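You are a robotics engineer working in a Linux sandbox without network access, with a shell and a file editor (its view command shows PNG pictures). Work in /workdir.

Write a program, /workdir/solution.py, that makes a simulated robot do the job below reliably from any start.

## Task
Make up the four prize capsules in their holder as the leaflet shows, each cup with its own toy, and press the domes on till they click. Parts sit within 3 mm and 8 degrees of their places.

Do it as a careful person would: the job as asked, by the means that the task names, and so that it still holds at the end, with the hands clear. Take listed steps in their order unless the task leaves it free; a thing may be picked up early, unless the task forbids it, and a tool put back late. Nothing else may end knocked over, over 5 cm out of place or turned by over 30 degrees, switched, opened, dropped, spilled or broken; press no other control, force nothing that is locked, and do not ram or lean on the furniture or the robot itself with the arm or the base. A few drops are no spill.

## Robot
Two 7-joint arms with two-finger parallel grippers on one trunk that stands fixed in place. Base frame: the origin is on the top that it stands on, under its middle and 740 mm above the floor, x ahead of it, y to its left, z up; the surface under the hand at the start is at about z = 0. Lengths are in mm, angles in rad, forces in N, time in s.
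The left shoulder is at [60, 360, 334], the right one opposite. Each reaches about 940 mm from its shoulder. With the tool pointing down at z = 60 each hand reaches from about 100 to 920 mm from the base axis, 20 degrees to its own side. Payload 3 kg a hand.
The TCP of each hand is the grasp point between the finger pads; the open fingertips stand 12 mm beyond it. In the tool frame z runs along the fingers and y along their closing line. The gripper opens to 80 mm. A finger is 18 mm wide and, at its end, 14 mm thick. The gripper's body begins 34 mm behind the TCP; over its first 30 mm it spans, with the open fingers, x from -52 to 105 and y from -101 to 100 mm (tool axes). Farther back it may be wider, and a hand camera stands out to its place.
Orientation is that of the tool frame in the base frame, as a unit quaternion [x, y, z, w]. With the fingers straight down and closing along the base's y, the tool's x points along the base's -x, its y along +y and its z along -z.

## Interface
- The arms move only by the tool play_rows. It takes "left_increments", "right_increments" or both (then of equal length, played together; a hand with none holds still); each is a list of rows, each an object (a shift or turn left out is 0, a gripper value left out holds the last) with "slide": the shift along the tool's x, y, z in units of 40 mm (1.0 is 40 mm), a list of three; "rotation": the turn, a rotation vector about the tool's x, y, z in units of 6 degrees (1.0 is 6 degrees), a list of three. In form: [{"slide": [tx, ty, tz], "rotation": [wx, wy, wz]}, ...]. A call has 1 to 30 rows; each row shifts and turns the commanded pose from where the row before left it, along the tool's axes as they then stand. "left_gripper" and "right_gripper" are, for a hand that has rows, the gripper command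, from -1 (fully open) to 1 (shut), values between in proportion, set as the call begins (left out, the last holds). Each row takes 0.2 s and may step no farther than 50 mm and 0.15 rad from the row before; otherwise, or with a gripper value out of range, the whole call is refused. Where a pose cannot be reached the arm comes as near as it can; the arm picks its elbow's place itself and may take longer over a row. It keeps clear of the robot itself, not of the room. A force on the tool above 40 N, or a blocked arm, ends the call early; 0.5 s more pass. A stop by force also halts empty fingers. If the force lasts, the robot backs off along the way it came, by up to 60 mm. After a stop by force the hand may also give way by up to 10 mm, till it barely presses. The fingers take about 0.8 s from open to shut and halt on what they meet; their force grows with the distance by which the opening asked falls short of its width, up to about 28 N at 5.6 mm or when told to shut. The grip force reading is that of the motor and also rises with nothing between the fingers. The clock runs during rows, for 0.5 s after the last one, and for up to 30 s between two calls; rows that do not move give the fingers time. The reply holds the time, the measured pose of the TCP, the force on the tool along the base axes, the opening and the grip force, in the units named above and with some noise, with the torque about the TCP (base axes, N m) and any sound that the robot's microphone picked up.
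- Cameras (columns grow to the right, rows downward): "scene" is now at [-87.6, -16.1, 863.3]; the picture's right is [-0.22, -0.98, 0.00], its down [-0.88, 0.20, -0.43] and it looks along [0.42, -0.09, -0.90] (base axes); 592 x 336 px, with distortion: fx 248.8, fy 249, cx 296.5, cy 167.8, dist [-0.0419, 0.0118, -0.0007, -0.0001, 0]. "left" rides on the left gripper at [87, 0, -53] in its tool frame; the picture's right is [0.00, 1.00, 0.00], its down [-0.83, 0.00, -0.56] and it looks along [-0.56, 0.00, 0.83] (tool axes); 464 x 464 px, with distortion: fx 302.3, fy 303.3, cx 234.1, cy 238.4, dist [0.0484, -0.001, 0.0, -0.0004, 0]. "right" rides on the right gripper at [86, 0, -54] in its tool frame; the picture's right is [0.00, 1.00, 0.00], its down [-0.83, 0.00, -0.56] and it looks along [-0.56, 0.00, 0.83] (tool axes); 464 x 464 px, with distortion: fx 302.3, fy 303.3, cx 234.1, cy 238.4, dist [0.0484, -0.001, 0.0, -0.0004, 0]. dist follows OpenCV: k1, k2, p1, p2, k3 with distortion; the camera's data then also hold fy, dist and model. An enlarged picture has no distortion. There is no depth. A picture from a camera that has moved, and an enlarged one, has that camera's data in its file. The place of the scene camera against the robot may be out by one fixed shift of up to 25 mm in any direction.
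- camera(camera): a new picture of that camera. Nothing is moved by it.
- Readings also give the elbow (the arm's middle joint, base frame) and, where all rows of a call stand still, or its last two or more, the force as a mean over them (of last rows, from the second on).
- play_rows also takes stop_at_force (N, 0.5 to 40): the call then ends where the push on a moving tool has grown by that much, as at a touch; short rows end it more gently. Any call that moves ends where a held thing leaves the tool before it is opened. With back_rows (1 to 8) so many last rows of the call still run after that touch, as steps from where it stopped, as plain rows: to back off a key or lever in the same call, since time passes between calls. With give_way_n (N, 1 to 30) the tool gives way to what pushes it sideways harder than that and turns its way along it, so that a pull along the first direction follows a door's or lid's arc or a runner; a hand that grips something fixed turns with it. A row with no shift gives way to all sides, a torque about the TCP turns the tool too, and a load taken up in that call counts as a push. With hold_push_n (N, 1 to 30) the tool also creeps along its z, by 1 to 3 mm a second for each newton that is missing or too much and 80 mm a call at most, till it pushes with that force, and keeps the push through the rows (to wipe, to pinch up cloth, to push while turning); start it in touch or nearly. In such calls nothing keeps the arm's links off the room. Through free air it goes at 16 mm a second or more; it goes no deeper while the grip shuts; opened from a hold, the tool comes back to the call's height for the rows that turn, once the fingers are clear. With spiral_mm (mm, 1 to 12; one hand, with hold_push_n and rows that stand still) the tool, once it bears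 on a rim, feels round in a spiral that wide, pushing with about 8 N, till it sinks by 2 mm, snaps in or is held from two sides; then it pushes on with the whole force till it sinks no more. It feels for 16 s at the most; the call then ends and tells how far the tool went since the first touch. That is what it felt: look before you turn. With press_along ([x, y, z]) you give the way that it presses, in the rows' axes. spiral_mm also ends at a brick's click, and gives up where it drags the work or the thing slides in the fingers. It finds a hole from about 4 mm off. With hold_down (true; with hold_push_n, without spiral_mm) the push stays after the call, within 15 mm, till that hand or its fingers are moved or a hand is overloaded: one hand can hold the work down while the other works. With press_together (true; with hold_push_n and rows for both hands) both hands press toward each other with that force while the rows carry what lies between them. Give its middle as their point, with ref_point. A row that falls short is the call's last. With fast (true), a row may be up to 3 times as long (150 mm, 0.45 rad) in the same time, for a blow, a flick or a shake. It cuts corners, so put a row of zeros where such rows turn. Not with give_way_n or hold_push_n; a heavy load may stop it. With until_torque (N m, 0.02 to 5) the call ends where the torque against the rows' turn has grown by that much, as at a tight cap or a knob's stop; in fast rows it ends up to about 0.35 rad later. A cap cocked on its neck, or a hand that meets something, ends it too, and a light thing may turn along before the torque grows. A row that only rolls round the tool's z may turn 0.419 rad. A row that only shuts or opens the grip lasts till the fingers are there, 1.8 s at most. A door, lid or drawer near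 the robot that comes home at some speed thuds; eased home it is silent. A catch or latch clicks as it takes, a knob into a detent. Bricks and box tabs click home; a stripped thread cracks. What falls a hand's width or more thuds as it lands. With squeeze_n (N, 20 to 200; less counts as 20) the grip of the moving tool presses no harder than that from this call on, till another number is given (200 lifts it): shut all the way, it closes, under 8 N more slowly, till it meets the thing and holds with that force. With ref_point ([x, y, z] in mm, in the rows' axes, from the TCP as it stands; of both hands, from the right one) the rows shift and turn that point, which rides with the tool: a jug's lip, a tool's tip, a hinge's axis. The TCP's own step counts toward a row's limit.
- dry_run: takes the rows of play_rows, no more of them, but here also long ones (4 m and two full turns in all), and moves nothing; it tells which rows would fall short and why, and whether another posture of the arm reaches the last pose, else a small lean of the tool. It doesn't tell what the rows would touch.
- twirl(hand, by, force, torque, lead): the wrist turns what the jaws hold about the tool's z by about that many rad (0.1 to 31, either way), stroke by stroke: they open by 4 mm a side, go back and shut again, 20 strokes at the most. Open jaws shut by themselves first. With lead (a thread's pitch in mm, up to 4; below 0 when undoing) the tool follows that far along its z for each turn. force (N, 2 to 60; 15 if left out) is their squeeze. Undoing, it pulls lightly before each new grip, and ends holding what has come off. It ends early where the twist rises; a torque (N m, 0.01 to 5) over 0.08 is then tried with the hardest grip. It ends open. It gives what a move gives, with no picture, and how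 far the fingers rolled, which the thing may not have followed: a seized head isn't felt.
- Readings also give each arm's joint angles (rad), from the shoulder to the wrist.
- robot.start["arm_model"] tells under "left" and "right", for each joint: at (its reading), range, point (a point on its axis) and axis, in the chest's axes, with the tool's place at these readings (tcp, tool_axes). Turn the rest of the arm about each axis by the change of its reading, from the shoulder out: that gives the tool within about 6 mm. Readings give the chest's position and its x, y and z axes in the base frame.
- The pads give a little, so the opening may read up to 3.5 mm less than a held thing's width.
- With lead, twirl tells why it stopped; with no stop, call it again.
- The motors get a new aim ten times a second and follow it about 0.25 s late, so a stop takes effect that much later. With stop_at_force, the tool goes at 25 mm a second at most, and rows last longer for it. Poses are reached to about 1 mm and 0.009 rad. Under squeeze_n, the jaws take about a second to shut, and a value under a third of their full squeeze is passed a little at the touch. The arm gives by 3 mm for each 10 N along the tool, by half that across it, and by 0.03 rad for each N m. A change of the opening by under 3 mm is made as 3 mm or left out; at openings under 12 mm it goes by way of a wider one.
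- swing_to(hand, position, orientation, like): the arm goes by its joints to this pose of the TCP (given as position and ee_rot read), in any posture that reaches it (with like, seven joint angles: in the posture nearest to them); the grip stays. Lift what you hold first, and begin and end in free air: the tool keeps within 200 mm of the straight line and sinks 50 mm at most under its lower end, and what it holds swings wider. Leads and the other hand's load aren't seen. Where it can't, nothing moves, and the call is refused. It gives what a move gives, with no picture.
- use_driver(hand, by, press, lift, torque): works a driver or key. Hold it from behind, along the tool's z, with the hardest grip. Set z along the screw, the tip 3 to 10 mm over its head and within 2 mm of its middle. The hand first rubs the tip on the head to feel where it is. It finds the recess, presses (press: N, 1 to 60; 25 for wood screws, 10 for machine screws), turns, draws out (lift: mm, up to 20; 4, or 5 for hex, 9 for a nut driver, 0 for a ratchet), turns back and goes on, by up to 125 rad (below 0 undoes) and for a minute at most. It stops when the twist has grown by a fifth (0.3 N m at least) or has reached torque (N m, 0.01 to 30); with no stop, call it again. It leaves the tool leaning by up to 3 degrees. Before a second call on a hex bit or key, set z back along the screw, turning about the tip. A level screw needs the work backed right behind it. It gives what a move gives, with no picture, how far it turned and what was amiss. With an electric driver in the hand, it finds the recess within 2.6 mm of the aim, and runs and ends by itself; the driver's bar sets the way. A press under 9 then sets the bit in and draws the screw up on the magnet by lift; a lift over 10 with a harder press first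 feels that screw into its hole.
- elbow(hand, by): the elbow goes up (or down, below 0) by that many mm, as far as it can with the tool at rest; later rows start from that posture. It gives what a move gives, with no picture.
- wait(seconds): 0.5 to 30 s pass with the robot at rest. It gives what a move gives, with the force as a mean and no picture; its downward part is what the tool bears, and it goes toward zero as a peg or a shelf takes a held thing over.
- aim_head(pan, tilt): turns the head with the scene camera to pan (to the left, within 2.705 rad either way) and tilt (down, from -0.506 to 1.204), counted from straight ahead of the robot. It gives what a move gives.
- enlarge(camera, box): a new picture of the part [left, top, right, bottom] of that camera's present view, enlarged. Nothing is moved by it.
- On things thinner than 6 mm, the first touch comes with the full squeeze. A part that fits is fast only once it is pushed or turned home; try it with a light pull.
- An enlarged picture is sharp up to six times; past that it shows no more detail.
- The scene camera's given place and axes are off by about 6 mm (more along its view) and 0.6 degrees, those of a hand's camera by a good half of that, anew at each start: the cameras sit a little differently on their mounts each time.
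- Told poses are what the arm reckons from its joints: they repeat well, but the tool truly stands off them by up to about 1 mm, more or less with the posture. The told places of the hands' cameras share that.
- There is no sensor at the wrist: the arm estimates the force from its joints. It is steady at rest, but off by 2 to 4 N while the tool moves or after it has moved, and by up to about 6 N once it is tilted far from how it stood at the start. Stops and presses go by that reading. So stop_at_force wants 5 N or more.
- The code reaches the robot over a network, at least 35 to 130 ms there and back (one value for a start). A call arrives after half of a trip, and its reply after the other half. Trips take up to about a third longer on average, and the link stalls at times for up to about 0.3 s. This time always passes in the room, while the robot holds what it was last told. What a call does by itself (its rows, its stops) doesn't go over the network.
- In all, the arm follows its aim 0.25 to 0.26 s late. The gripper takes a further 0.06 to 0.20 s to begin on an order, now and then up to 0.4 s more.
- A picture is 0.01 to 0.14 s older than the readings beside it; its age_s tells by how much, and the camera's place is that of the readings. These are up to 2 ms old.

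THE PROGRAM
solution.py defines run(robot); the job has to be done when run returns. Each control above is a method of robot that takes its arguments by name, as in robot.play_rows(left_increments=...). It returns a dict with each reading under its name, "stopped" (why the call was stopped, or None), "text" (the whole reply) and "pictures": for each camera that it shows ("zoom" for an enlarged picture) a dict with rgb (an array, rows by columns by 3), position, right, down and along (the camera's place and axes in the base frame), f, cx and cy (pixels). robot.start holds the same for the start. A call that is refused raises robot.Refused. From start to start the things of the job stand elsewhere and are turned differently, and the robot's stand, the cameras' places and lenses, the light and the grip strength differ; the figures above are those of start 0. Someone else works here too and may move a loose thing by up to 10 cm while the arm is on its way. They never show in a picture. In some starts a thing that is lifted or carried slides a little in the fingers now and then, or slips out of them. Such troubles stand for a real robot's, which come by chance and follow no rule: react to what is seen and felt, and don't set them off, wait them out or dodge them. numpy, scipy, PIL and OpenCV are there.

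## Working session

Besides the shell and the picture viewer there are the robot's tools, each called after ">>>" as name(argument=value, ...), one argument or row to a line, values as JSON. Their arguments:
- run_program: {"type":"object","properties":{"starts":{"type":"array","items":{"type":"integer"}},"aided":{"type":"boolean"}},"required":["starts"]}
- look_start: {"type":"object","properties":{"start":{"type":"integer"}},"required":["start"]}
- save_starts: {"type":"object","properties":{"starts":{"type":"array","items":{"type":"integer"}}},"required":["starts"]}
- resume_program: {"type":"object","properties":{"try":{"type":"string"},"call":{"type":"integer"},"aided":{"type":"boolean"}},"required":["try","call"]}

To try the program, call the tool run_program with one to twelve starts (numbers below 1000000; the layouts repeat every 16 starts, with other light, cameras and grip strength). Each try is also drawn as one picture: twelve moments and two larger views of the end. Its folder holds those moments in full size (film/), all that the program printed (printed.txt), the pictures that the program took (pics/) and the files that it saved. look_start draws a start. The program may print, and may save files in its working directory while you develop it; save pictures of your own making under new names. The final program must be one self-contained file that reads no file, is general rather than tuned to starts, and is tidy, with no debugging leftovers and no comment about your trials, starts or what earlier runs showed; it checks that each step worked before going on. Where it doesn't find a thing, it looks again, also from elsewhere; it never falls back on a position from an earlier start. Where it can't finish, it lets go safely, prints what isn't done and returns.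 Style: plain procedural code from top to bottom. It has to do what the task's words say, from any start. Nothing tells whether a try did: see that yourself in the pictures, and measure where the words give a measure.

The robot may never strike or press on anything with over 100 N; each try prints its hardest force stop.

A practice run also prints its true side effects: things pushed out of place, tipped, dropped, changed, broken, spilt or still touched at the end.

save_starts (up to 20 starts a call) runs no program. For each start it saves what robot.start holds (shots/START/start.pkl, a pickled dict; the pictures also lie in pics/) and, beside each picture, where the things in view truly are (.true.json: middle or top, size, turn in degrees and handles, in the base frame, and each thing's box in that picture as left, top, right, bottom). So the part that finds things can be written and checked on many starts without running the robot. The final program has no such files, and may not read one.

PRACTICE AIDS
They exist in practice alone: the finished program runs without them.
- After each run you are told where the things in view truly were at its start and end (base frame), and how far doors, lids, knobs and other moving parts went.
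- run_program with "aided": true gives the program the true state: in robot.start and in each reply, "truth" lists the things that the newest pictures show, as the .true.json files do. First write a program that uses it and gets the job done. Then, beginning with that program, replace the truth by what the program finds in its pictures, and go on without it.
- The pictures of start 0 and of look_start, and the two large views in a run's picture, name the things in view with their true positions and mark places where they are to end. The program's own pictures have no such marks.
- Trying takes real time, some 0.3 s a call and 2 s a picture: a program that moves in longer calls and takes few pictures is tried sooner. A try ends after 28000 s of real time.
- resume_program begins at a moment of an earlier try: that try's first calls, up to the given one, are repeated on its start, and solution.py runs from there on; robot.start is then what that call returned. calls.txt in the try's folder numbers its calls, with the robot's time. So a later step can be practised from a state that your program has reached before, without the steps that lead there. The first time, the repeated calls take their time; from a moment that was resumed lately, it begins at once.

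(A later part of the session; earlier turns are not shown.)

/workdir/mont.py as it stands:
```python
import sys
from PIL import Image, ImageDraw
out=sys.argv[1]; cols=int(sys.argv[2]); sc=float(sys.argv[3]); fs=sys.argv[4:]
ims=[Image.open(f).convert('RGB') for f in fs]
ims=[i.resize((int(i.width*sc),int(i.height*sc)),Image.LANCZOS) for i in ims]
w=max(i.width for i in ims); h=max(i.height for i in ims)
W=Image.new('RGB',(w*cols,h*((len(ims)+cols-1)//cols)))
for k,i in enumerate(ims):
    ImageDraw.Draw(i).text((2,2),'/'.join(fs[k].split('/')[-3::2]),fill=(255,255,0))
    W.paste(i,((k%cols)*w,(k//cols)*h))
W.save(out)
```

View /workdir/pics/m.png

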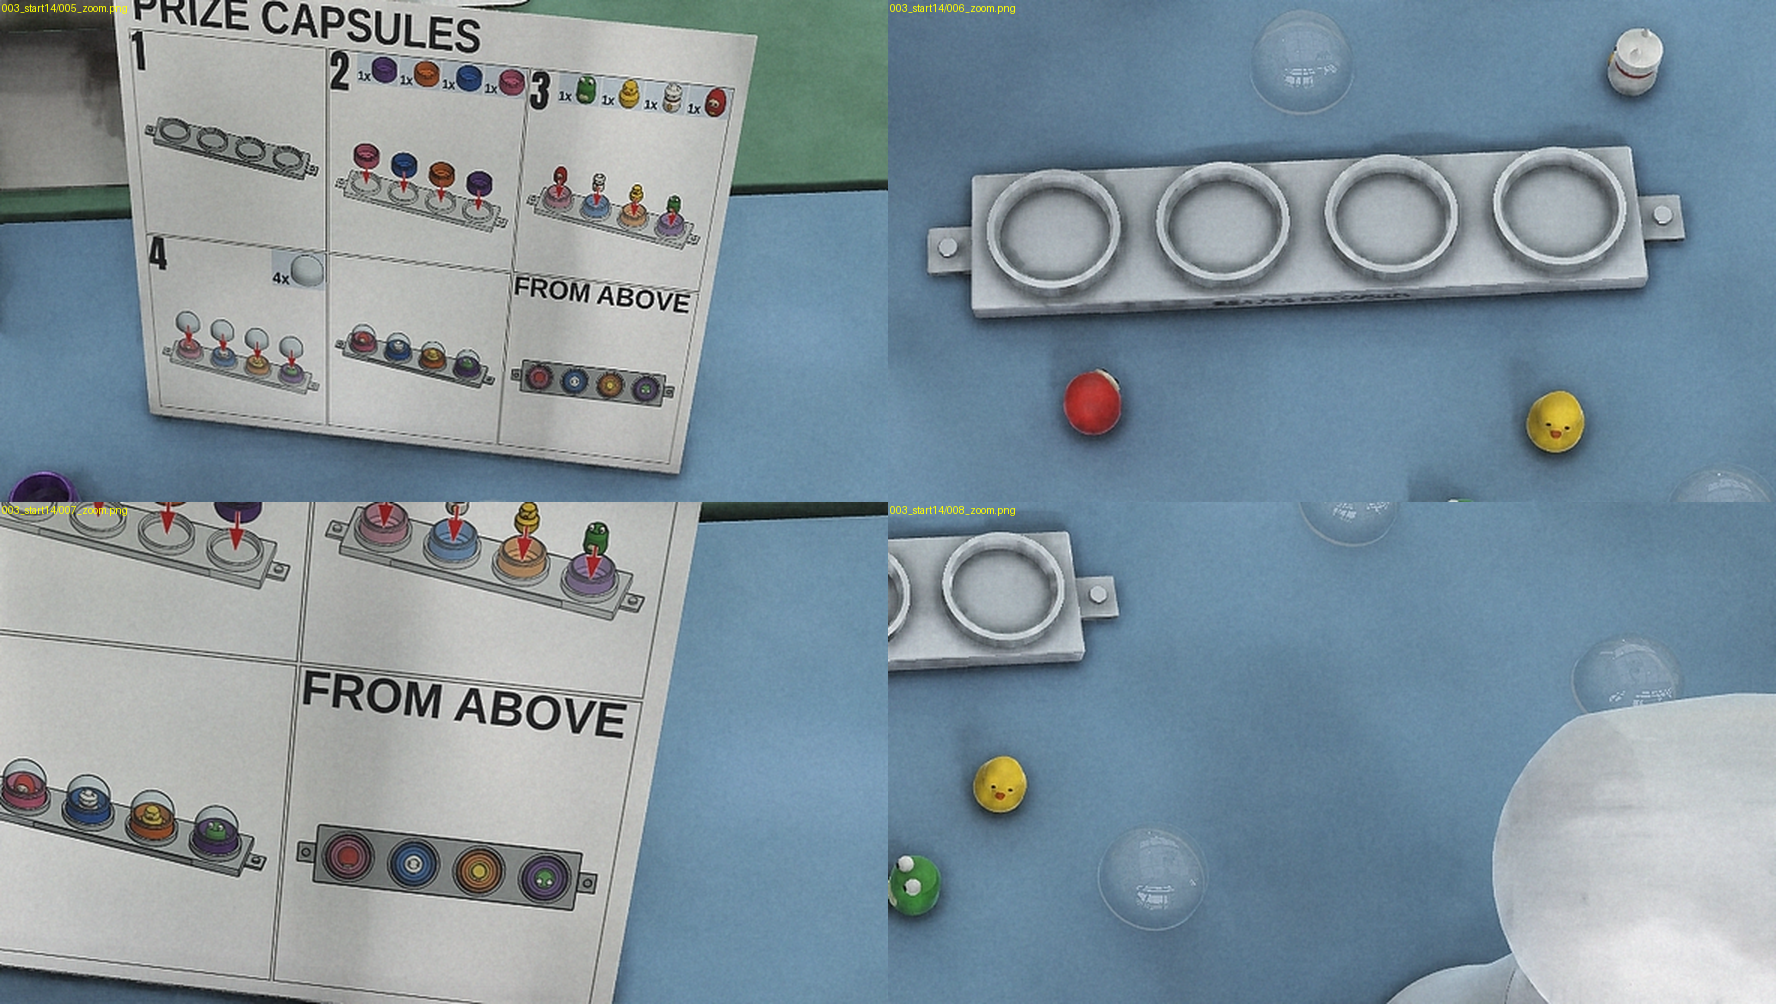

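View /workdir/pics/m2.png

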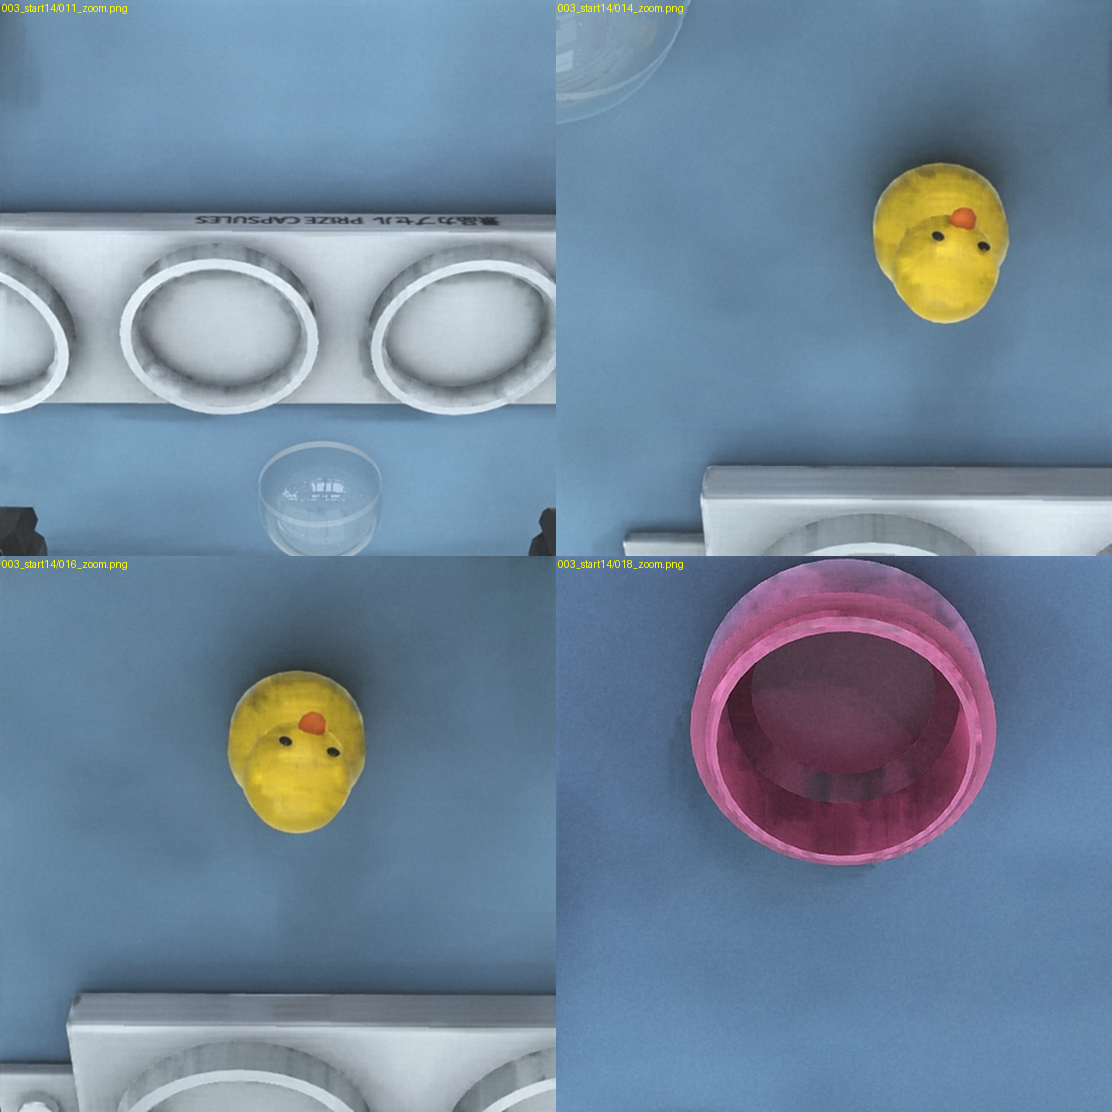

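```bash
cd /workdir; cat > devlib.py <<'E'
import numpy as np, pickle
from scipy.spatial.transform import Rotation as Rot

def down(yaw=0.0, pitch=0.0):
    return (Rot.from_euler('z', np.radians(yaw)) * Rot.from_euler('y', np.pi - np.radians(pitch)))

class Dev:
    def __init__(s, robot):
        s.r = robot; s.st = dict(robot.start); s.log=[]
    def upd(s, r):
        s.st.update(r); return r
    def pose(s, hand):
        return np.array(s.st[hand+'_position']), Rot.from_quat(s.st[hand+'_ee_rot'])
    def rows(s, hand, p, R, step=40, frm=None):
        p0, R0 = frm or s.pose(hand)
        rv = (R0.inv()*R).as_rotvec()
        n = int(max(1, np.ceil(np.linalg.norm(np.array(p)-p0)/step), np.ceil(np.linalg.norm(rv)/0.14)))
        rows=[]
        for i in range(n):
            Ri = R0*Rot.from_rotvec(rv*i/n)
            rows.append({'slide': (Ri.inv().apply((np.array(p)-p0)/n)/40).tolist(), 'rotation': (rv/n/np.radians(6)).tolist()})
        return rows
    def move(s, hand, p, R, step=40, still=2, **kw):
        rows = s.rows(hand,p,R,step)+[{}]*still
        while rows:
            r = s.upd(s.r.play_rows(**{hand+'_increments': rows[:30]}, **kw)); rows=rows[30:]
            if r['stopped']: break
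        print(hand, np.round(p,1), '->', r[hand+'_position'], 'F', r[hand+'_wrist_force'], 'gap', r[hand+'_finger_gap'], r['stopped'])
        extra=[l for l in r['text'].split('\n') if not l.startswith(('left_','right_','t:','chest','head','left joints','right joints'))]
        if extra: print('   ',extra)
        return r
    def zoom(s, cam, P, half, tag=''):
        c = s.r.camera(camera=cam)['pictures'][cam] if cam=='scene' else s.cam(cam)
        d = np.array(P)-c['position']; z = d@c['along']
        u = c['cx']+c['f']*(d@c['right'])/z; v = c['cy']+c['f']*(d@c['down'])/z
        h = max(39, c['f']*half/z*np.linalg.norm(d)/z)
        h = min(h,231)
        u = np.clip(u,h,463-h); v=np.clip(v,h,463-h)
        r = s.r.enlarge(camera=cam, box=[int(u-h),int(v-h),int(u+h),int(v+h)])
        s.log.append(dict(tag=tag, cam=cam, P=P, pic=r['pictures']['zoom'], pose=(s.st[cam+'_position'], s.st[cam+'_ee_rot']), truth=r.get('truth')))
        return r
    def cam(s, hand):
        c = s.r.start['pictures'][hand]
        p0 = np.array(s.r.start[hand+'_position']); R0=Rot.from_quat(s.r.start[hand+'_ee_rot'])
        p,R = s.pose(hand); D=R*R0.inv()
        o=dict(c); o['position']=p+D.apply(c['position']-p0)
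        for k in ('right','down','along'): o[k]=D.apply(c[k])
        return o
    def save(s, name='log.pkl'):
        pickle.dump(s.log, open(name,'wb'))
E
cat > build.sh <<'E'
#!/bin/bash
cat devlib.py $1 > solution.py
E
chmod +x build.sh
cat > e2.py <<'E'
def run(robot):
    d = Dev(robot)
    d.move('left', [400, 450, 330], down())
    d.move('right', [400, -450, 330], down())
    for tgt in ([183,-209,20],[275,-467,20],[183,-90,20],[69,217,20],[134,115,20]):
      for hand in ('left','right'):
        p,R = d.pose(hand)
        rows = d.rows(hand,[tgt[0],tgt[1],150],down(),step=500)+d.rows(hand,tgt,down(),step=500,frm=(np.array([tgt[0],tgt[1],150]),down()))
        r = robot.dry_run(**{hand+'_increments':rows})
        print(hand,tgt,{k:v for k,v in r.items()})
    H=np.array([333,-50,15])
    d.move('right',[333,-50,250],down())
    for yaw in (0,-60,-120,-60,0,60,120):
        d.move('right',[333,-50,200],down(yaw))
        d.zoom('right',H,200,'holder')
    d.move('right',[333,-50,200],down(0))
    # gripper seen from the other hand
    d.move('right',[380,-100,150],down(0))
    d.move('left',[380,200,200],down(-90,30))
    d.zoom('left',[380,-100,190],150,'grip')
    d.zoom('left',[380,-100,160],50,'grip')
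    d.move('right',[380,-100,150],down(90))
    d.zoom('left',[380,-100,190],150,'grip')
    d.zoom('left',[380,-100,160],60,'grip')
    d.move('right',[380,-100,150],down(90),right_gripper=0.35,still=5)
    d.zoom('left',[380,-100,160],50,'grip')
    d.zoom('right',[380,-100,150],50,'own')
    d.move('right',[380,-100,150],down(90),right_gripper=-1,still=5)
    d.move('left',[400,450,330],down())
    d.move('right',[300,-100,150],down(0))
    # side views
    for name,P,yaw in (('frog',[183,-90,15],90),('chick',[233,-138,16],90),('doll',[253,74,16],90),('cat',[421,-197,18],45),('dome',[434,-33,16],60)):
        u=np.array([np.cos(np.radians(yaw)),np.sin(np.radians(yaw)),0])
        p=np.array(P)-u*40; p[2]=160
        d.move('right',p,down(yaw))
        p[2]=100
        d.move('right',p,down(yaw,30))
        d.zoom('right',P,30 if name!='dome' else 40,name)
        p[2]=160
        d.move('right',p,down(yaw))
    d.move('right', [400, -450, 330], down())
    P=[434,398,13]
    d.move('left',[400,398,160],down())
    d.move('left',[400,398,90],down(0,30)); d.zoom('left',P,40,'cup')
    d.move('left',[400,398,160],down())
    d.move('left',[470,398,100],down(0,-20)); d.zoom('left',P,40,'cup')
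    d.save()
E
./build.sh e2.py
```

```text
(no output)
```

>>> run_program(
  starts=[14],
)

```text
start 14: the program ran to its end; ended at 85 s after 68 calls; force stops 0; side effects: none; picture: runs/004_start14/film.png
truly, at the start (base frame, mm): pink capsule cup middle [434.0, 398.0, 13.0], turned 24.0 degrees; toy doll middle [253.0, 74.0, 16.0], turned 46.0 degrees; blue capsule cup middle [134.0, 115.0, 13.0], turned -17.0 degrees; toy cat middle [421.0, -197.0, 18.0], turned 151.0 degrees; orange capsule cup middle [69.0, 217.0, 13.0], turned -150.0 degrees; toy chick middle [233.0, -138.0, 16.0], turned -104.0 degrees; purple capsule cup middle [471.0, 305.0, 13.0], turned 128.0 degrees; toy frog middle [183.0, -90.0, 15.0], turned -168.0 degrees; clear capsule dome middle [183.0, -209.0, 16.0], turned 71.0 degrees; clear capsule dome middle [275.0, -467.0, 16.0], turned 178.0 degrees; clear capsule dome middle [434.0, -33.0, 16.0], turned -105.0 degrees; clear capsule dome middle [391.0, -345.0, 16.0], turned -81.0 degrees; capsule leaflet middle [616.0, 8.0, 133.0], turned -101.0 degrees; gift box leaflet middle [901.0, 330.0, 133.0], turned 90.0 degrees
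truly, at the end (base frame, mm): pink capsule cup middle [434.0, 398.0, 13.0], turned 24.0 degrees; toy doll middle [253.0, 74.0, 16.0], turned 46.0 degrees; blue capsule cup middle [134.0, 115.0, 13.0], turned -17.0 degrees; toy cat middle [421.0, -197.0, 18.0], turned 151.0 degrees; orange capsule cup middle [69.0, 217.0, 13.0], turned -150.0 degrees; toy chick middle [233.0, -138.0, 16.0], turned -104.0 degrees; purple capsule cup middle [471.0, 305.0, 13.0], turned 128.0 degrees; toy frog middle [183.0, -90.0, 15.0], turned -168.0 degrees; clear capsule dome middle [183.0, -209.0, 16.0], turned 71.0 degrees; clear capsule dome middle [275.0, -467.0, 16.0], turned 178.0 degrees; clear capsule dome middle [434.0, -33.0, 16.0], turned -105.0 degrees; clear capsule dome middle [391.0, -345.0, 16.0], turned -81.0 degrees; capsule leaflet middle [616.0, 8.0, 133.0], turned -101.0 degrees; gift box leaflet middle [901.0, 330.0, 133.0], turned 90.0 degrees
99.8, 149.9] F [-1.2, -1.2, -0.2] gap 79.9 None
right [ 183. -130.  160.] -> [183.0, -130.0, 159.9] F [-1.1, -0.9, 0.4] gap 79.9 None
right [ 183. -130.  100.] -> [182.4, -129.7, 157.6] F [-1.4, -1.0, 0.3] gap 79.9 None
    ['right hand out of reach, approached as far as the arm can: row 1 (row 1: joint 4 at its end (1 is at the shoulder); short by 13.0 mm and 0.122 rad)']
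right [ 183. -130.  160.] -> [183.4, -129.5, 160.8] F [-0.9, -1.2, 0.4] gap 79.9 None
right [ 233. -178.  160.] -> [217.6, -160.2, 160.1] F [-1.8, -1.2, -0.1] gap 79.9 None
    ['right hand out of reach, approached as far as the arm can: row 2 (row 2: joint 2, 4 at its end (1 is at the shoulder); short by 23.0 mm and 0.0 rad)']
right [ 233. -178.  100.] -> [217.6, -160.2, 160.1] F [-1.9, -1.1, -0.2] gap 79.9 None
    ['right hand out of reach, approached as far as the arm can: row 1 (row 1: joint 2, 4 at its end (1 is at the shoulder); short by 16.0 mm and 0.14 rad)']
right [ 233. -178.  160.] -> [227.2, -168.5, 160.8] F [-2.2, -0.4, -1.6] gap 79.9 None
    ['right hand out of reach, approached as far as the arm can: row 1 (row 1: joint 2, 4 at its end (1 is at the shoulder); short by 12.0 mm and 0.0 rad)']
right [253.  34. 160.] -> [238.9, -71.9, 160.0] F [-1.2, 0.0, -0.5] gap 79.9 None
    ["right hand out of reach, approached as far as the arm can: row 3 (row 3: the arm would meet the robot's body; short by 6.0 mm and 0.0 rad)"]
right [253.  34. 100.] -> [253.5, 33.0, 99.8] F [-1.3, 0.6, 0.2] gap 79.9 None
right [253.  34. 160.] -> [253.2, 33.6, 159.8] F [0.1, -0.1, -0.9] gap 79.9 None
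right [ 392.7 -225.3  160. ] -> [393.0, -224.8, 159.7] F [-0.7, -0.4, 0.0] gap 79.9 None
right [ 392.7 -225.3  100. ] -> [393.9, -225.1, 100.1] F [-0.9, -1.2, -0.2] gap 79.9 None
right [ 392.7 -225.3  160. ] -> [392.2, -225.2, 160.0] F [0.0, -0.5, -0.9] gap 79.9 None
right [414.  -67.6 160. ] -> [413.9, -67.9, 160.3] F [-1.0, -0.2, 0.2] gap 79.9 None
right [414.  -67.6 100. ] -> [414.2, -68.2, 100.5] F [-2.2, -1.0, 0.4] gap 79.9 None
right [414.  -67.6 160. ] -> [414.1, -67.8, 160.1] F [-0.9, -2.0, 0.4] gap 79.9 None
right [ 400 -450  330] -> [399.1, -450.4, 330.1] F [-1.1, -1.0, -0.2] gap 79.9 None
left [400 398 160] -> [399.6, 398.5, 159.8] F [0.3, -1.4, 0.7] gap 79.9 None
left [400 398  90] -> [400.4, 398.0, 90.0] F [-0.2, 1.2, 0.7] gap 79.9 None
left [400 398 160] -> [400.2, 398.0, 159.7] F [-0.8, -0.6, 0.5] gap 79.9 None
left [470 398 100] -> [470.0, 398.3, 100.5] F [0.5, -0.5, -0.4] gap 79.9 None
```

```bash
cd /workdir; R=runs/004_start14; head -48 $R/printed.txt | cut -c1-420; ls $R $R/pics | grep -v json | tr '\n' ' '; Z=($R/pics/*zoom.png); python3 mont.py pics/m.png 3 1.1 ${Z[@]:7:6}; python3 mont.py pics/m2.png 4 0.95 ${Z[@]:13:7} ${Z[1]}
```

```text
left [400 450 330] -> [400.3, 449.7, 329.6] F [0.2, 0.0, -1.3] gap 79.9 None
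right [ 400 -450  330] -> [399.8, -450.3, 329.5] F [-0.4, 0.5, 0.0] gap 79.9 None
left [183, -209, 20] {'stopped': None, 'text': 'every row is in reach', 'every row is in reach': '', 'pictures': {}}
right [183, -209, 20] {'stopped': None, 'text': "right hand would fall short: row 1, 2 (row 1: the arm would meet the robot's body; short by 180.0 mm and 0.0 rad; another posture of the arm reaches the last pose)", 'right hand would fall short': "row 1, 2 (row 1: the arm would meet the robot's body; short by 180.0 mm and 0.0 rad; another posture of the arm reaches the last pose)", 'pictures': {}}
left [275, -467, 20] {'stopped': None, 'text': 'left hand would fall short: row 2, 3 (row 2: the arm would meet the other arm; short by 77.0 mm and 0.0 rad; no clear posture reaches the last pose from here)', 'left hand would fall short': 'row 2, 3 (row 2: the arm would meet the other arm; short by 77.0 mm and 0.0 rad; no clear posture reaches the last pose from here)', 'pictures': {}}
right [275, -467, 20] {'stopped': None, 'text': 'right hand would fall short: row 1, 2 (row 1: joint 2, 4 at its end (1 is at the shoulder); short by 23.0 mm and 0.0 rad; another posture of the arm reaches the last pose)', 'right hand would fall short': 'row 1, 2 (row 1: joint 2, 4 at its end (1 is at the shoulder); short by 23.0 mm and 0.0 rad; another posture of the arm reaches the last pose)', 'pictures': {}}
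left [183, -90, 20] {'stopped': None, 'text': 'every row is in reach', 'every row is in reach': '', 'pictures': {}}
right [183, -90, 20] {'stopped': None, 'text': 'every row is in reach', 'every row is in reach': '', 'pictures': {}}
left [69, 217, 20] {'stopped': None, 'text': "left hand would fall short: row 1, 2 (row 1: the arm would meet the robot's body; short by 285.0 mm and 0.0 rad; no clear posture reaches the last pose from here)", 'left hand would fall short': "row 1, 2 (row 1: the arm would meet the robot's body; short by 285.0 mm and 0.0 rad; no clear posture reaches the last pose from here)", 'pictures': {}}
right [69, 217, 20] {'stopped': None, 'text': 'right hand would fall short: row 2, 3 (row 2: the arm would meet the other arm; short by 55.0 mm and 0.0 rad; no clear posture reaches the last pose from here)', 'right hand would fall short': 'row 2, 3 (row 2: the arm would meet the other arm; short by 55.0 mm and 0.0 rad; no clear posture reaches the last pose from here)', 'pictures': {}}
left [134, 115, 20] {'stopped': None, 'text': "left hand would fall short: row 1, 2 (row 1: the arm would meet the robot's body; short by 242.0 mm and 0.0 rad; another posture of the arm reaches the last pose)", 'left hand would fall short': "row 1, 2 (row 1: the arm would meet the robot's body; short by 242.0 mm and 0.0 rad; another posture of the arm reaches the last pose)", 'pictures': {}}
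right [134, 115, 20] {'stopped': None, 'text': 'every row is in reach', 'every row is in reach': '', 'pictures': {}}
right [333 -50 250] -> [332.2, -49.7, 250.4] F [-2.3, 0.2, 0.6] gap 79.9 None
right [333 -50 200] -> [332.5, -49.9, 200.7] F [-1.1, -0.4, 0.1] gap 79.9 None
right [333 -50 200] -> [333.1, -50.4, 199.7] F [-0.4, -0.5, 0.3] gap 79.9 None
right [333 -50 200] -> [333.3, -50.5, 199.5] F [-1.6, 0.4, -0.9] gap 79.9 None
    ["right hand out of reach, approached as far as the arm can: row 8 (row 8: the arm would meet the robot's body; short by 0.0 mm and 0.07 rad)"]
right [333 -50 200] -> [333.6, -49.6, 200.7] F [-0.2, 0.0, -0.2] gap 79.9 None
right [333 -50 200] -> [332.8, -49.8, 199.6] F [-0.6, 0.0, -0.1] gap 79.9 None
right [333 -50 200] -> [332.6, -49.6, 199.7] F [-0.8, -0.7, -0.5] gap 79.9 None
right [333 -50 200] -> [333.0, -50.1, 199.4] F [-0.8, -0.6, -0.2] gap 79.9 None
right [333 -50 200] -> [333.0, -50.3, 199.7] F [-1.5, 1.3, 0.5] gap 79.9 None
right [ 380 -100  150] -> [379.9, -100.0, 149.8] F [-1.0, -0.5, 0.4] gap 79.9 None
left [380 200 200] -> [378.3, 200.9, 200.6] F [2.3, 1.9, -0.7] gap 79.9 None
right [ 380 -100  150] -> [379.8, -99.7, 149.9] F [-0.8, -0.4, 1.4] gap 79.9 None
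right [ 380 -100  150] -> [379.8, -99.7, 149.8] F [-0.8, -0.2, 1.4] gap 26.3 None
right [ 380 -100  150] -> [380.0, -100.6, 149.9] F [-0.7, -0.2, 1.2] gap 79.9 None
left [400 450 330] -> [400.6, 450.3, 328.6] F [1.3, 0.5, -2.0] gap 79.9 None
right [ 300 -100  150] -> [300.6, -99.8, 149.9] F [-1.2, -1.2, -0.2] gap 79.9 None
right [ 183. -130.  160.] -> [183.0, -130.0, 159.9] F [-1.1, -0.9, 0.4] gap 79.9 None
right [ 183. -130.  100.] -> [182.4, -129.7, 157.6] F [-1.4, -1.0, 0.3] gap 79.9 None
    ['right hand out of reach, approached as far as the arm can: row 1 (row 1: joint 4 at its end (1 is at the shoulder); short by 13.0 mm and 0.122 rad)']
right [ 183. -130.  160.] -> [183.4, -129.5, 160.8] F [-0.9, -1.2, 0.4] gap 79.9 None
right [ 233. -178.  160.] -> [217.6, -160.2, 160.1] F [-1.8, -1.2, -0.1] gap 79.9 None
    ['right hand out of reach, approached as far as the arm can: row 2 (row 2: joint 2, 4 at its end (1 is at the shoulder); short by 23.0 mm and 0.0 rad)']
right [ 233. -178.  100.] -> [217.6, -160.2, 160.1] F [-1.9, -1.1, -0.2] gap 79.9 None
    ['right hand out of reach, approached as far as the arm can: row 1 (row 1: joint 2, 4 at its end (1 is at the shoulder); short by 16.0 mm and 0.14 rad)']
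right [ 233. -178.  160.] -> [227.2, -168.5, 160.8] F [-2.2, -0.4, -1.6] gap 79.9 None
    ['right hand out of reach, approached as far as the arm can: row 1 (row 1: joint 2, 4 at its end (1 is at the shoulder); short by 12.0 mm and 0.0 rad)']
right [253.  34. 160.] -> [238.9, -71.9, 160.0] F [-1.2, 0.0, -0.5] gap 79.9 None
    ["right hand out of reach, approached as far as the arm can: row 3 (row 3: the arm would meet the robot's body; short by 6.0 mm and 0.0 rad)"]
right [253.  34. 100.] -> [253.5, 33.0, 99.8] F [-1.3, 0.6, 0.2] gap 79.9 None
right [253.  34. 160.] -> [253.2, 33.6, 159.8] F [0.1, -0.1, -0.9] gap 79.9 None
right [ 392.7 -225.3  160. ] -> [393.0, -224.8, 159.7] F [-0.7, -0.4, 0.0] gap 79.9 None
right [ 392.7 -225.3  100. ] -> [393.9, -225.1, 100.1] F [-0.9, -1.2, -0.2] gap 79.9 None
right [ 392.7 -225.3  160. ] -> [392.2, -225.2, 160.0] F [0.0, -0.5, -0.9] gap 79.9 None
right [414.  -67.6 160. ] -> [413.9, -67.9, 160.3] F [-1.0, -0.2, 0.2] gap 79.9 None
right [414.  -67.6 100. ] -> [414.2, -68.2, 100.5] F [-2.2, -1.0, 0.4] gap 79.9 None
runs/004_start14: calls.txt film film.png log.pkl pics printed.txt solution.py  runs/004_start14/pics: 000_left.png 000_right.png 000_scene.png 016_zoom.png 019_zoom.png 021_zoom.png 023_zoom.png 026_zoom.png 028_zoom.png 031_zoom.png 036_zoom.png 037_zoom.png 040_zoom.png 041_zoom.png 043_zoom.png 044_zoom.png 052_zoom.png 056_zoom.png 061_zoom.png 066_zoom.png 071_zoom.png 078_zoom.png 081_zoom.png 
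```

View /workdir/pics/m.png

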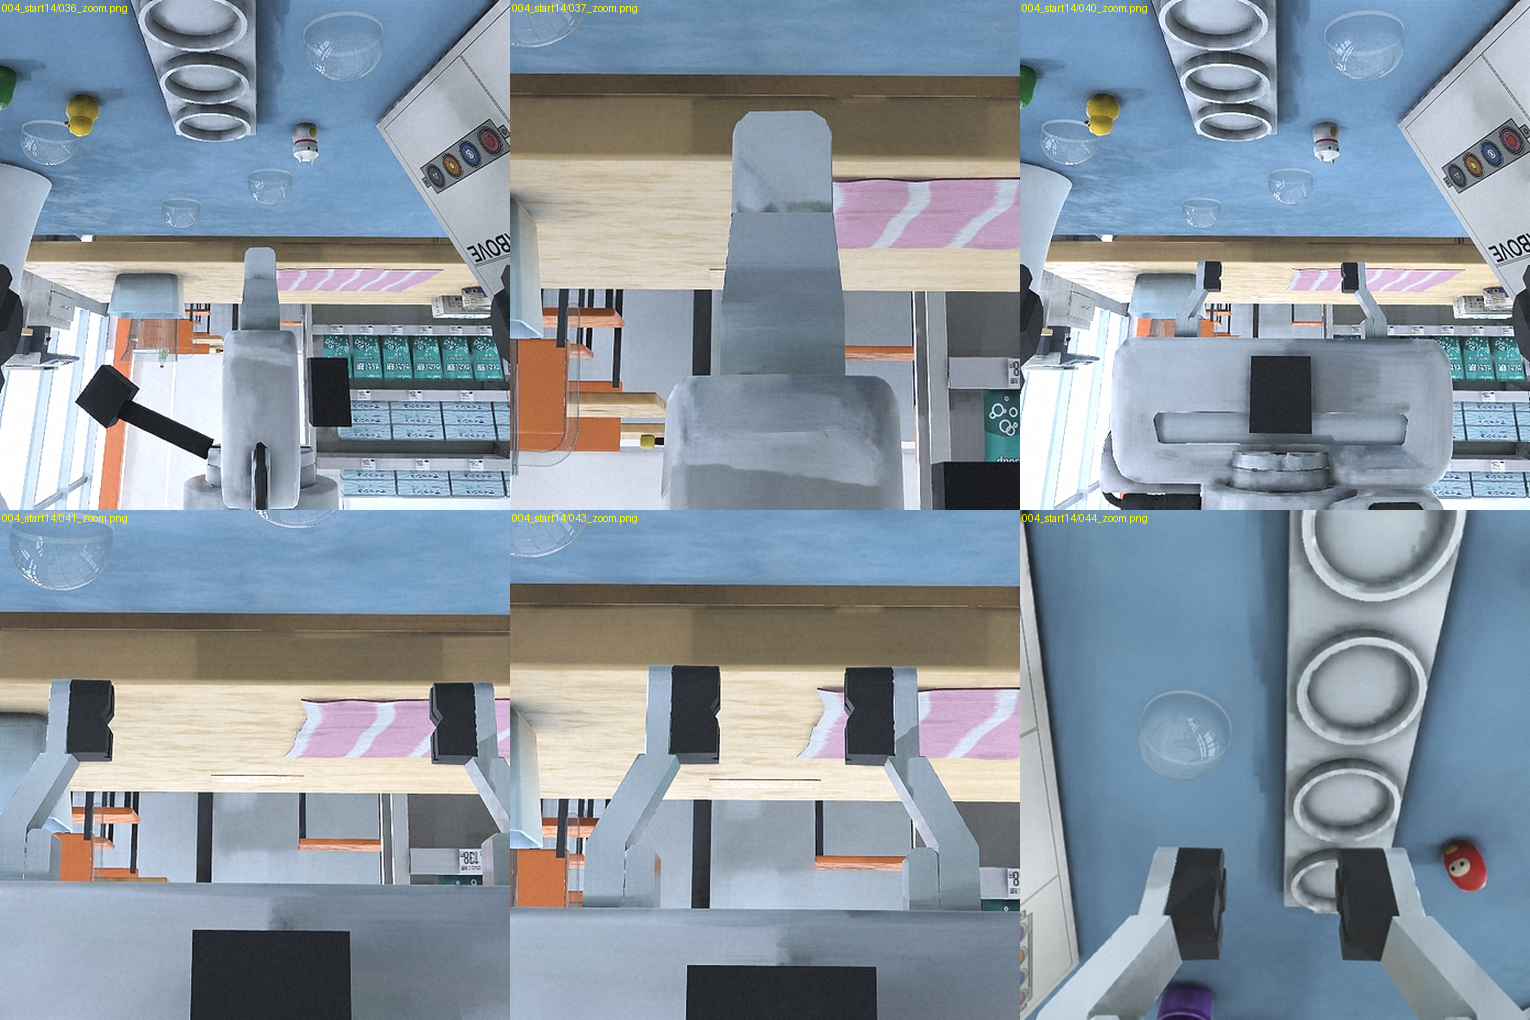

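View /workdir/pics/m2.png

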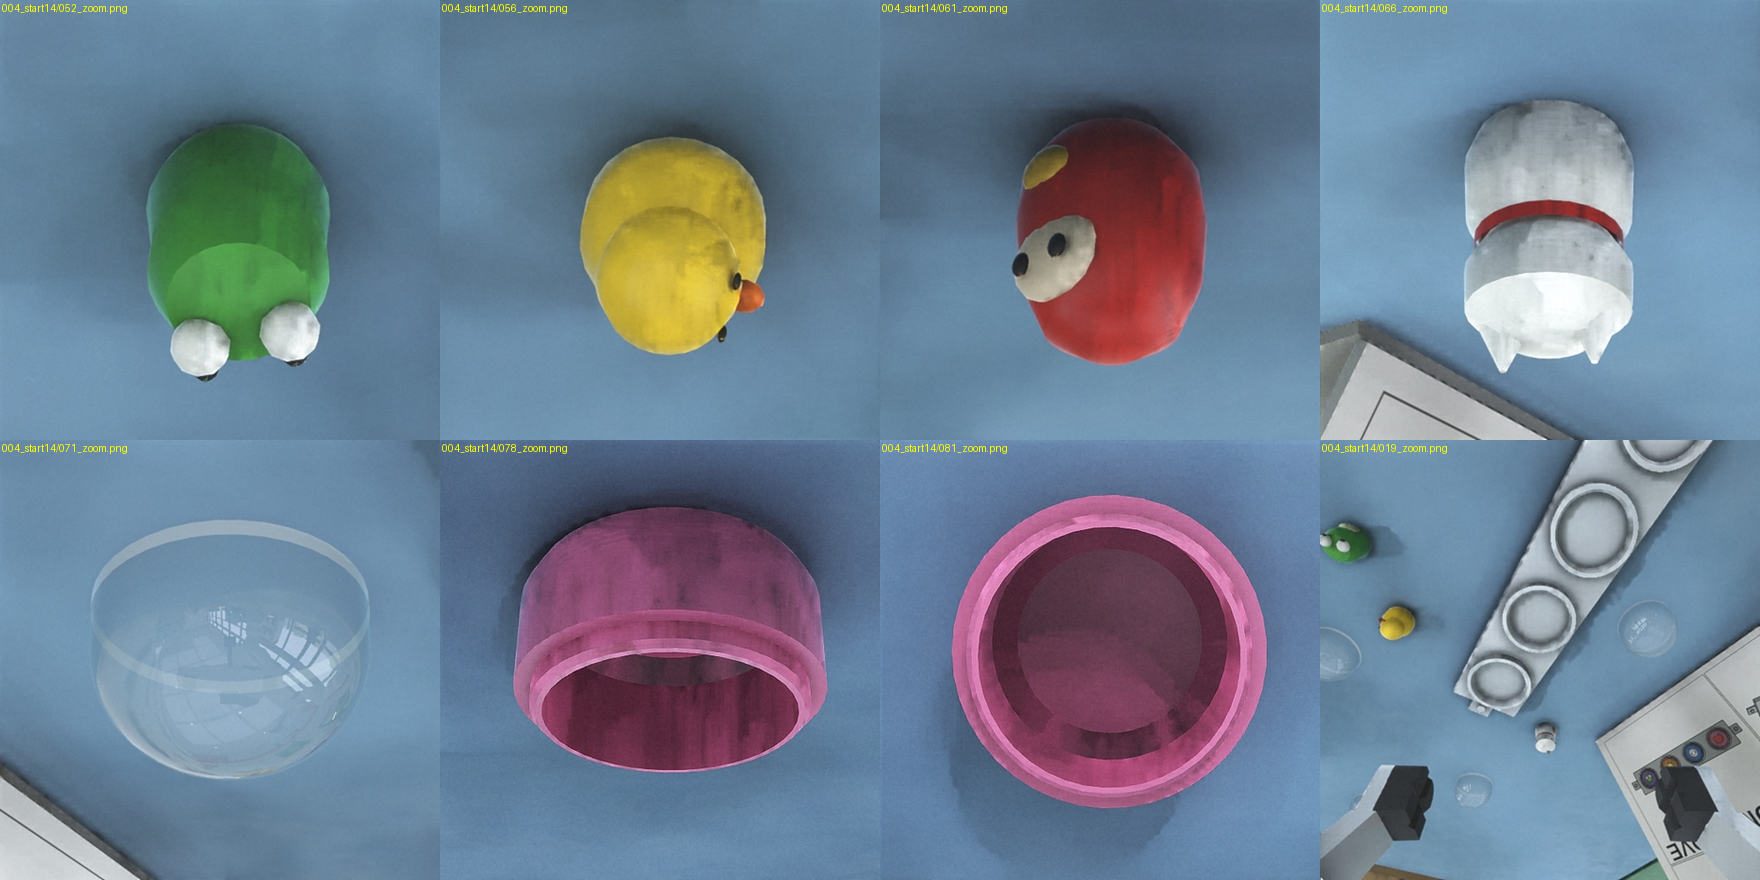

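```bash
cd /workdir; cat > vis.py <<'E'
import numpy as np, cv2, pickle
from scipy.spatial.transform import Rotation as Rot
from scipy.optimize import least_squares
from scipy import ndimage as ndi
def cam_of(pic, fix=np.zeros(6)):
    A=np.column_stack([pic['right'],pic['down'],pic['along']])
    U,_,V=np.linalg.svd(A); A=U@V
    return np.array(pic['position'])+A@fix[:3], A@Rot.from_rotvec(fix[3:]).as_matrix()
def project(pic,P,fix=np.zeros(6)):
    c,A=cam_of(pic,fix); q=(np.asarray(P,float)-c)@A
    return np.stack([pic['cx']+pic['f']*q[...,0]/q[...,2], pic['cy']+pic['f']*q[...,1]/q[...,2]],-1)
def unproject(pic,uv,z,fix=np.zeros(6)):
    c,A=cam_of(pic,fix); uv=np.asarray(uv,float)
    d=np.stack([(uv[...,0]-pic['cx'])/pic['f'],(uv[...,1]-pic['cy'])/pic['f'],np.ones(uv.shape[:-1])],-1)@A.T
    return c+d*((z-c[2])/d[...,2])[...,None]
def rectify(pic,c,z,half,res,fix=np.zeros(6)):
    g=np.arange(-half,half+1e-6,res); X,Y=np.meshgrid(c[0]-g,c[1]-g,indexing='ij')
    uv=project(pic,np.stack([X,Y,np.full_like(X,z)],-1),fix).astype(np.float32)
    return cv2.remap(pic['rgb'],uv[...,0],uv[...,1],cv2.INTER_LINEAR)
def circle(c,r,z,n=90):
    a=np.arange(n)*2*np.pi/n
    return np.stack([c[0]+r*np.cos(a),c[1]+r*np.sin(a),np.full(n,z,float)],-1)
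def draw(pic,curves,fix=np.zeros(6),sc=2):
    im=cv2.resize(pic['rgb'],None,fx=sc,fy=sc,interpolation=cv2.INTER_CUBIC)
    for P in curves:
        for u,v in project(pic,P,fix): cv2.circle(im,(int(round((u+.5)*sc-.5)),int(round((v+.5)*sc-.5))),1,(255,0,0),-1)
    return im
def save(name,ims,cols=None):
    cols=cols or len(ims); h=max(i.shape[0] for i in ims); w=max(i.shape[1] for i in ims)
    W=np.zeros((h*((len(ims)+cols-1)//cols),w*cols,3),np.uint8)
    for k,i in enumerate(ims):
        if i.ndim==2: i=np.dstack([i]*3)
        W[(k//cols)*h:(k//cols)*h+i.shape[0],(k%cols)*w:(k%cols)*w+i.shape[1]]=i
    cv2.imwrite(name,W[...,::-1])
E
python3 -c "
from vis import *
L=pickle.load(open('runs/004_start14/log.pkl','rb'))
H=[l for l in L if l['tag']=='holder']
print({k:v for k,v in H[0]['pic'].items() if k!='rgb'},H[0]['pose'])
save('pics/m.png',[rectify(l['pic'],[333,-50],18,200,0.8) for l in H[:3]+H[4:]],3)
"
```

```text
{'position': array([246.2, -50.6, 254.8]), 'right': array([-7.5e-03,  1.0e+00, -1.0e-04]), 'down': array([0.8284, 0.0062, 0.5601]), 'along': array([ 0.5601,  0.0041, -0.8284]), 'f': 311.7, 'cx': 233.8, 'cy': 238.9, 'age_s': 0.04} ([332.5, -49.9, 200.7], [-0.003, 1.0, 0.0, -0.001])
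```

View /workdir/pics/m.png

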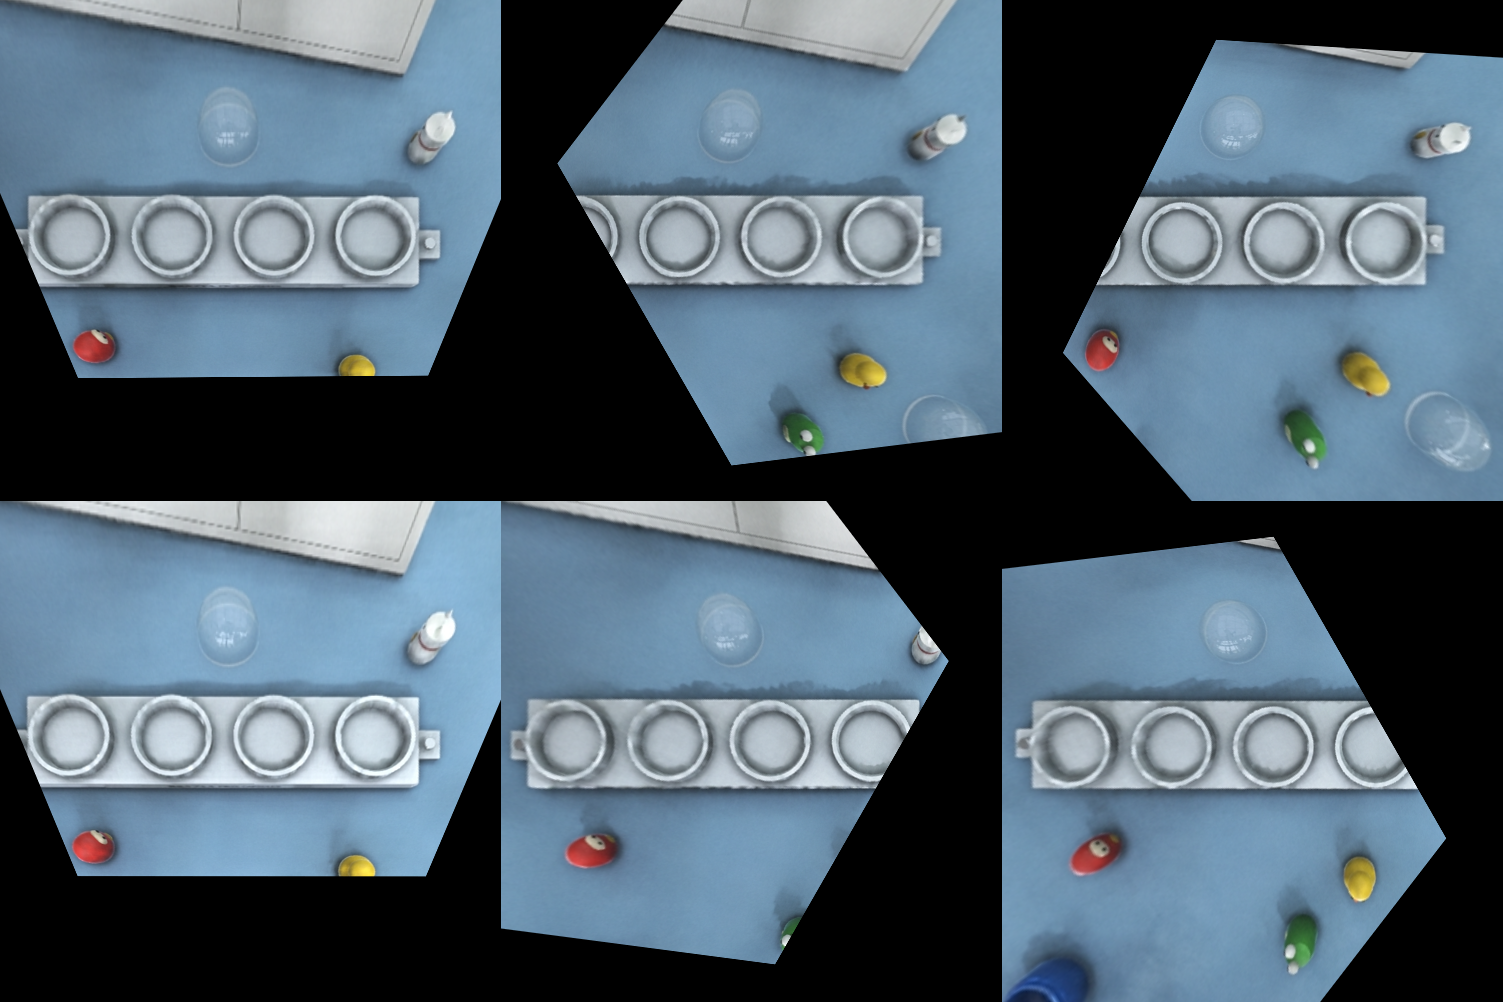

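```bash
cd /workdir; cat > e3.py <<'E'
def run(robot):
    d = Dev(robot)
    d.move('left', [400, 450, 330], down())
    d.move('right', [400, -450, 330], down())
    H=np.array([337,-27,15])
    for hand in ('right','left'):
        d.move(hand,[333,-27,250],down())
        for p,yaw,pitch in (([333,-27,180],0,0),([333,-27,180],-70,0),([333,-27,180],70,0),([333,-27,100],70,0),([333,-27,100],-70,0),([333,-27,100],0,0),([300,-27,150],0,25),([400,-27,150],0,-25),([333,50,120],-80,25),([333,-100,120],80,25)):
            d.move(hand,p,down(yaw,pitch),still=4)
            d.zoom(hand,H,170,'holder')
        d.move(hand,[333,-27,150],down())
        # touch the floor of a seat and the table
        for p in ([337,13],[400,100]):
            d.move(hand,[*p,60],down(),**{hand+'_gripper':1},still=5)
            d.move(hand,[*p,0],down(),step=2,stop_at_force=6)
            print(robot.wait(seconds=0.5)['text'].split('\n')[1:4] if hand=='left' else robot.wait(seconds=0.5)['text'].split('\n')[9:12])
            d.move(hand,[*p,60],down())
        d.move(hand,[333,-27,150],down(),**{hand+'_gripper':-1})
        d.move(hand,[400,450 if hand=='left' else -450,330],down())
    d.save()
E
./build.sh e3.py
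```

```text
(no output)
```

>>> run_program(
  starts=[14],
)

```text
start 14: the program ran to its end; ended at 139 s after 68 calls; force stops 0; side effects: none; picture: runs/005_start14/film.png
truly, at the start (base frame, mm): pink capsule cup middle [434.0, 398.0, 13.0], turned 24.0 degrees; toy doll middle [253.0, 74.0, 16.0], turned 46.0 degrees; blue capsule cup middle [134.0, 115.0, 13.0], turned -17.0 degrees; toy cat middle [421.0, -197.0, 18.0], turned 151.0 degrees; orange capsule cup middle [69.0, 217.0, 13.0], turned -150.0 degrees; toy chick middle [233.0, -138.0, 16.0], turned -104.0 degrees; purple capsule cup middle [471.0, 305.0, 13.0], turned 128.0 degrees; toy frog middle [183.0, -90.0, 15.0], turned -168.0 degrees; clear capsule dome middle [183.0, -209.0, 16.0], turned 71.0 degrees; clear capsule dome middle [275.0, -467.0, 16.0], turned 178.0 degrees; clear capsule dome middle [434.0, -33.0, 16.0], turned -105.0 degrees; clear capsule dome middle [391.0, -345.0, 16.0], turned -81.0 degrees; capsule leaflet middle [616.0, 8.0, 133.0], turned -101.0 degrees; gift box leaflet middle [901.0, 330.0, 133.0], turned 90.0 degrees
truly, at the end (base frame, mm): pink capsule cup middle [434.0, 398.0, 13.0], turned 24.0 degrees; toy doll middle [253.0, 74.0, 16.0], turned 46.0 degrees; blue capsule cup middle [134.0, 115.0, 13.0], turned -17.0 degrees; toy cat middle [421.0, -197.0, 18.0], turned 151.0 degrees; orange capsule cup middle [69.0, 217.0, 13.0], turned -150.0 degrees; toy chick middle [233.0, -138.0, 16.0], turned -104.0 degrees; purple capsule cup middle [471.0, 305.0, 13.0], turned 128.0 degrees; toy frog middle [183.0, -90.0, 15.0], turned -168.0 degrees; clear capsule dome middle [183.0, -209.0, 16.0], turned 71.0 degrees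; clear capsule dome middle [275.0, -467.0, 16.0], turned 178.0 degrees; clear capsule dome middle [434.0, -33.0, 16.0], turned -105.0 degrees; clear capsule dome middle [391.0, -345.0, 16.0], turned -81.0 degrees; capsule leaflet middle [616.0, 8.0, 133.0], turned -101.0 degrees
20] -> [333.4, 49.7, 119.9] F [2.0, -0.1, -0.6] gap 79.9 None
left [ 333 -100  120] -> [333.1, -32.5, 119.5] F [2.5, 1.4, 1.0] gap 79.9 None
    ['left hand out of reach, approached as far as the arm can: row 12 (row 12: joint 5, 6 at its end (1 is at the shoulder); short by 8.0 mm and 0.122 rad)']
left [333 -27 150] -> [333.2, -30.4, 122.3] F [0.7, 1.8, 1.9] gap 79.9 None
    ['left hand out of reach, approached as far as the arm can: row 1 (row 1: joint 5, 6 at its end (1 is at the shoulder); short by 5.0 mm and 0.052 rad)']
left [337  13  60] -> [335.7, 14.3, 57.9] F [0.9, 0.3, 1.7] gap 0.0 None
left [337  13   0] -> [337.1, 13.3, 24.8] F [0.6, -0.3, 0.7] gap 0.0 stopped in row 20 (left hand): the force on the tool changed by as much as was asked; the commanded pose now lies on the row's line, as far along as the tool got
    ["stopped in row 20 (left hand): the force on the tool changed by as much as was asked; the commanded pose now lies on the row's line, as far along as the tool got"]
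['left_position: [337.0, 13.1, 24.8]', 'left_ee_rot: [0.001, 1.0, 0.0, -0.003]', 'left_wrist_force: [0.6, -0.5, 0.3]']
left [337  13  60] -> [336.1, 13.3, 48.8] F [-0.1, -0.7, -0.7] gap 0.0 None
    ['left hand out of reach, approached as far as the arm can: row 1 (row 1: joint 5, 6 at its end (1 is at the shoulder); short by 11.0 mm and 0.0 rad)']
left [400 100  60] -> [398.9, 100.8, 59.9] F [1.4, 1.1, -0.4] gap 0.0 None
left [400 100   0] -> [399.8, 100.7, 12.9] F [0.8, -0.9, -0.4] gap 0.0 stopped in row 26 (left hand): the force on the tool changed by as much as was asked; the commanded pose now lies on the row's line, as far along as the tool got
    ["stopped in row 26 (left hand): the force on the tool changed by as much as was asked; the commanded pose now lies on the row's line, as far along as the tool got"]
['left_position: [399.8, 100.7, 12.9]', 'left_ee_rot: [0.001, 1.0, 0.0, -0.003]', 'left_wrist_force: [0.8, -1.2, -0.5]']
left [400 100  60] -> [399.5, 100.0, 60.4] F [0.9, -0.3, -0.5] gap 0.0 None
left [333 -27 150] -> [389.2, 83.8, 70.6] F [-0.8, 0.2, 0.1] gap 79.9 None
    ['left hand out of reach, approached as far as the arm can: row 1 (row 1: joint 5, 6 at its end (1 is at the shoulder); short by 12.0 mm and 0.017 rad)']
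left [400 450 330] -> [388.8, 136.1, 105.5] F [1.3, 0.1, 0.1] gap 79.9 None
    ['left hand out of reach, approached as far as the arm can: row 2 (row 2: joint 5, 6 at its end (1 is at the shoulder); short by 13.0 mm and 0.017 rad)']
```

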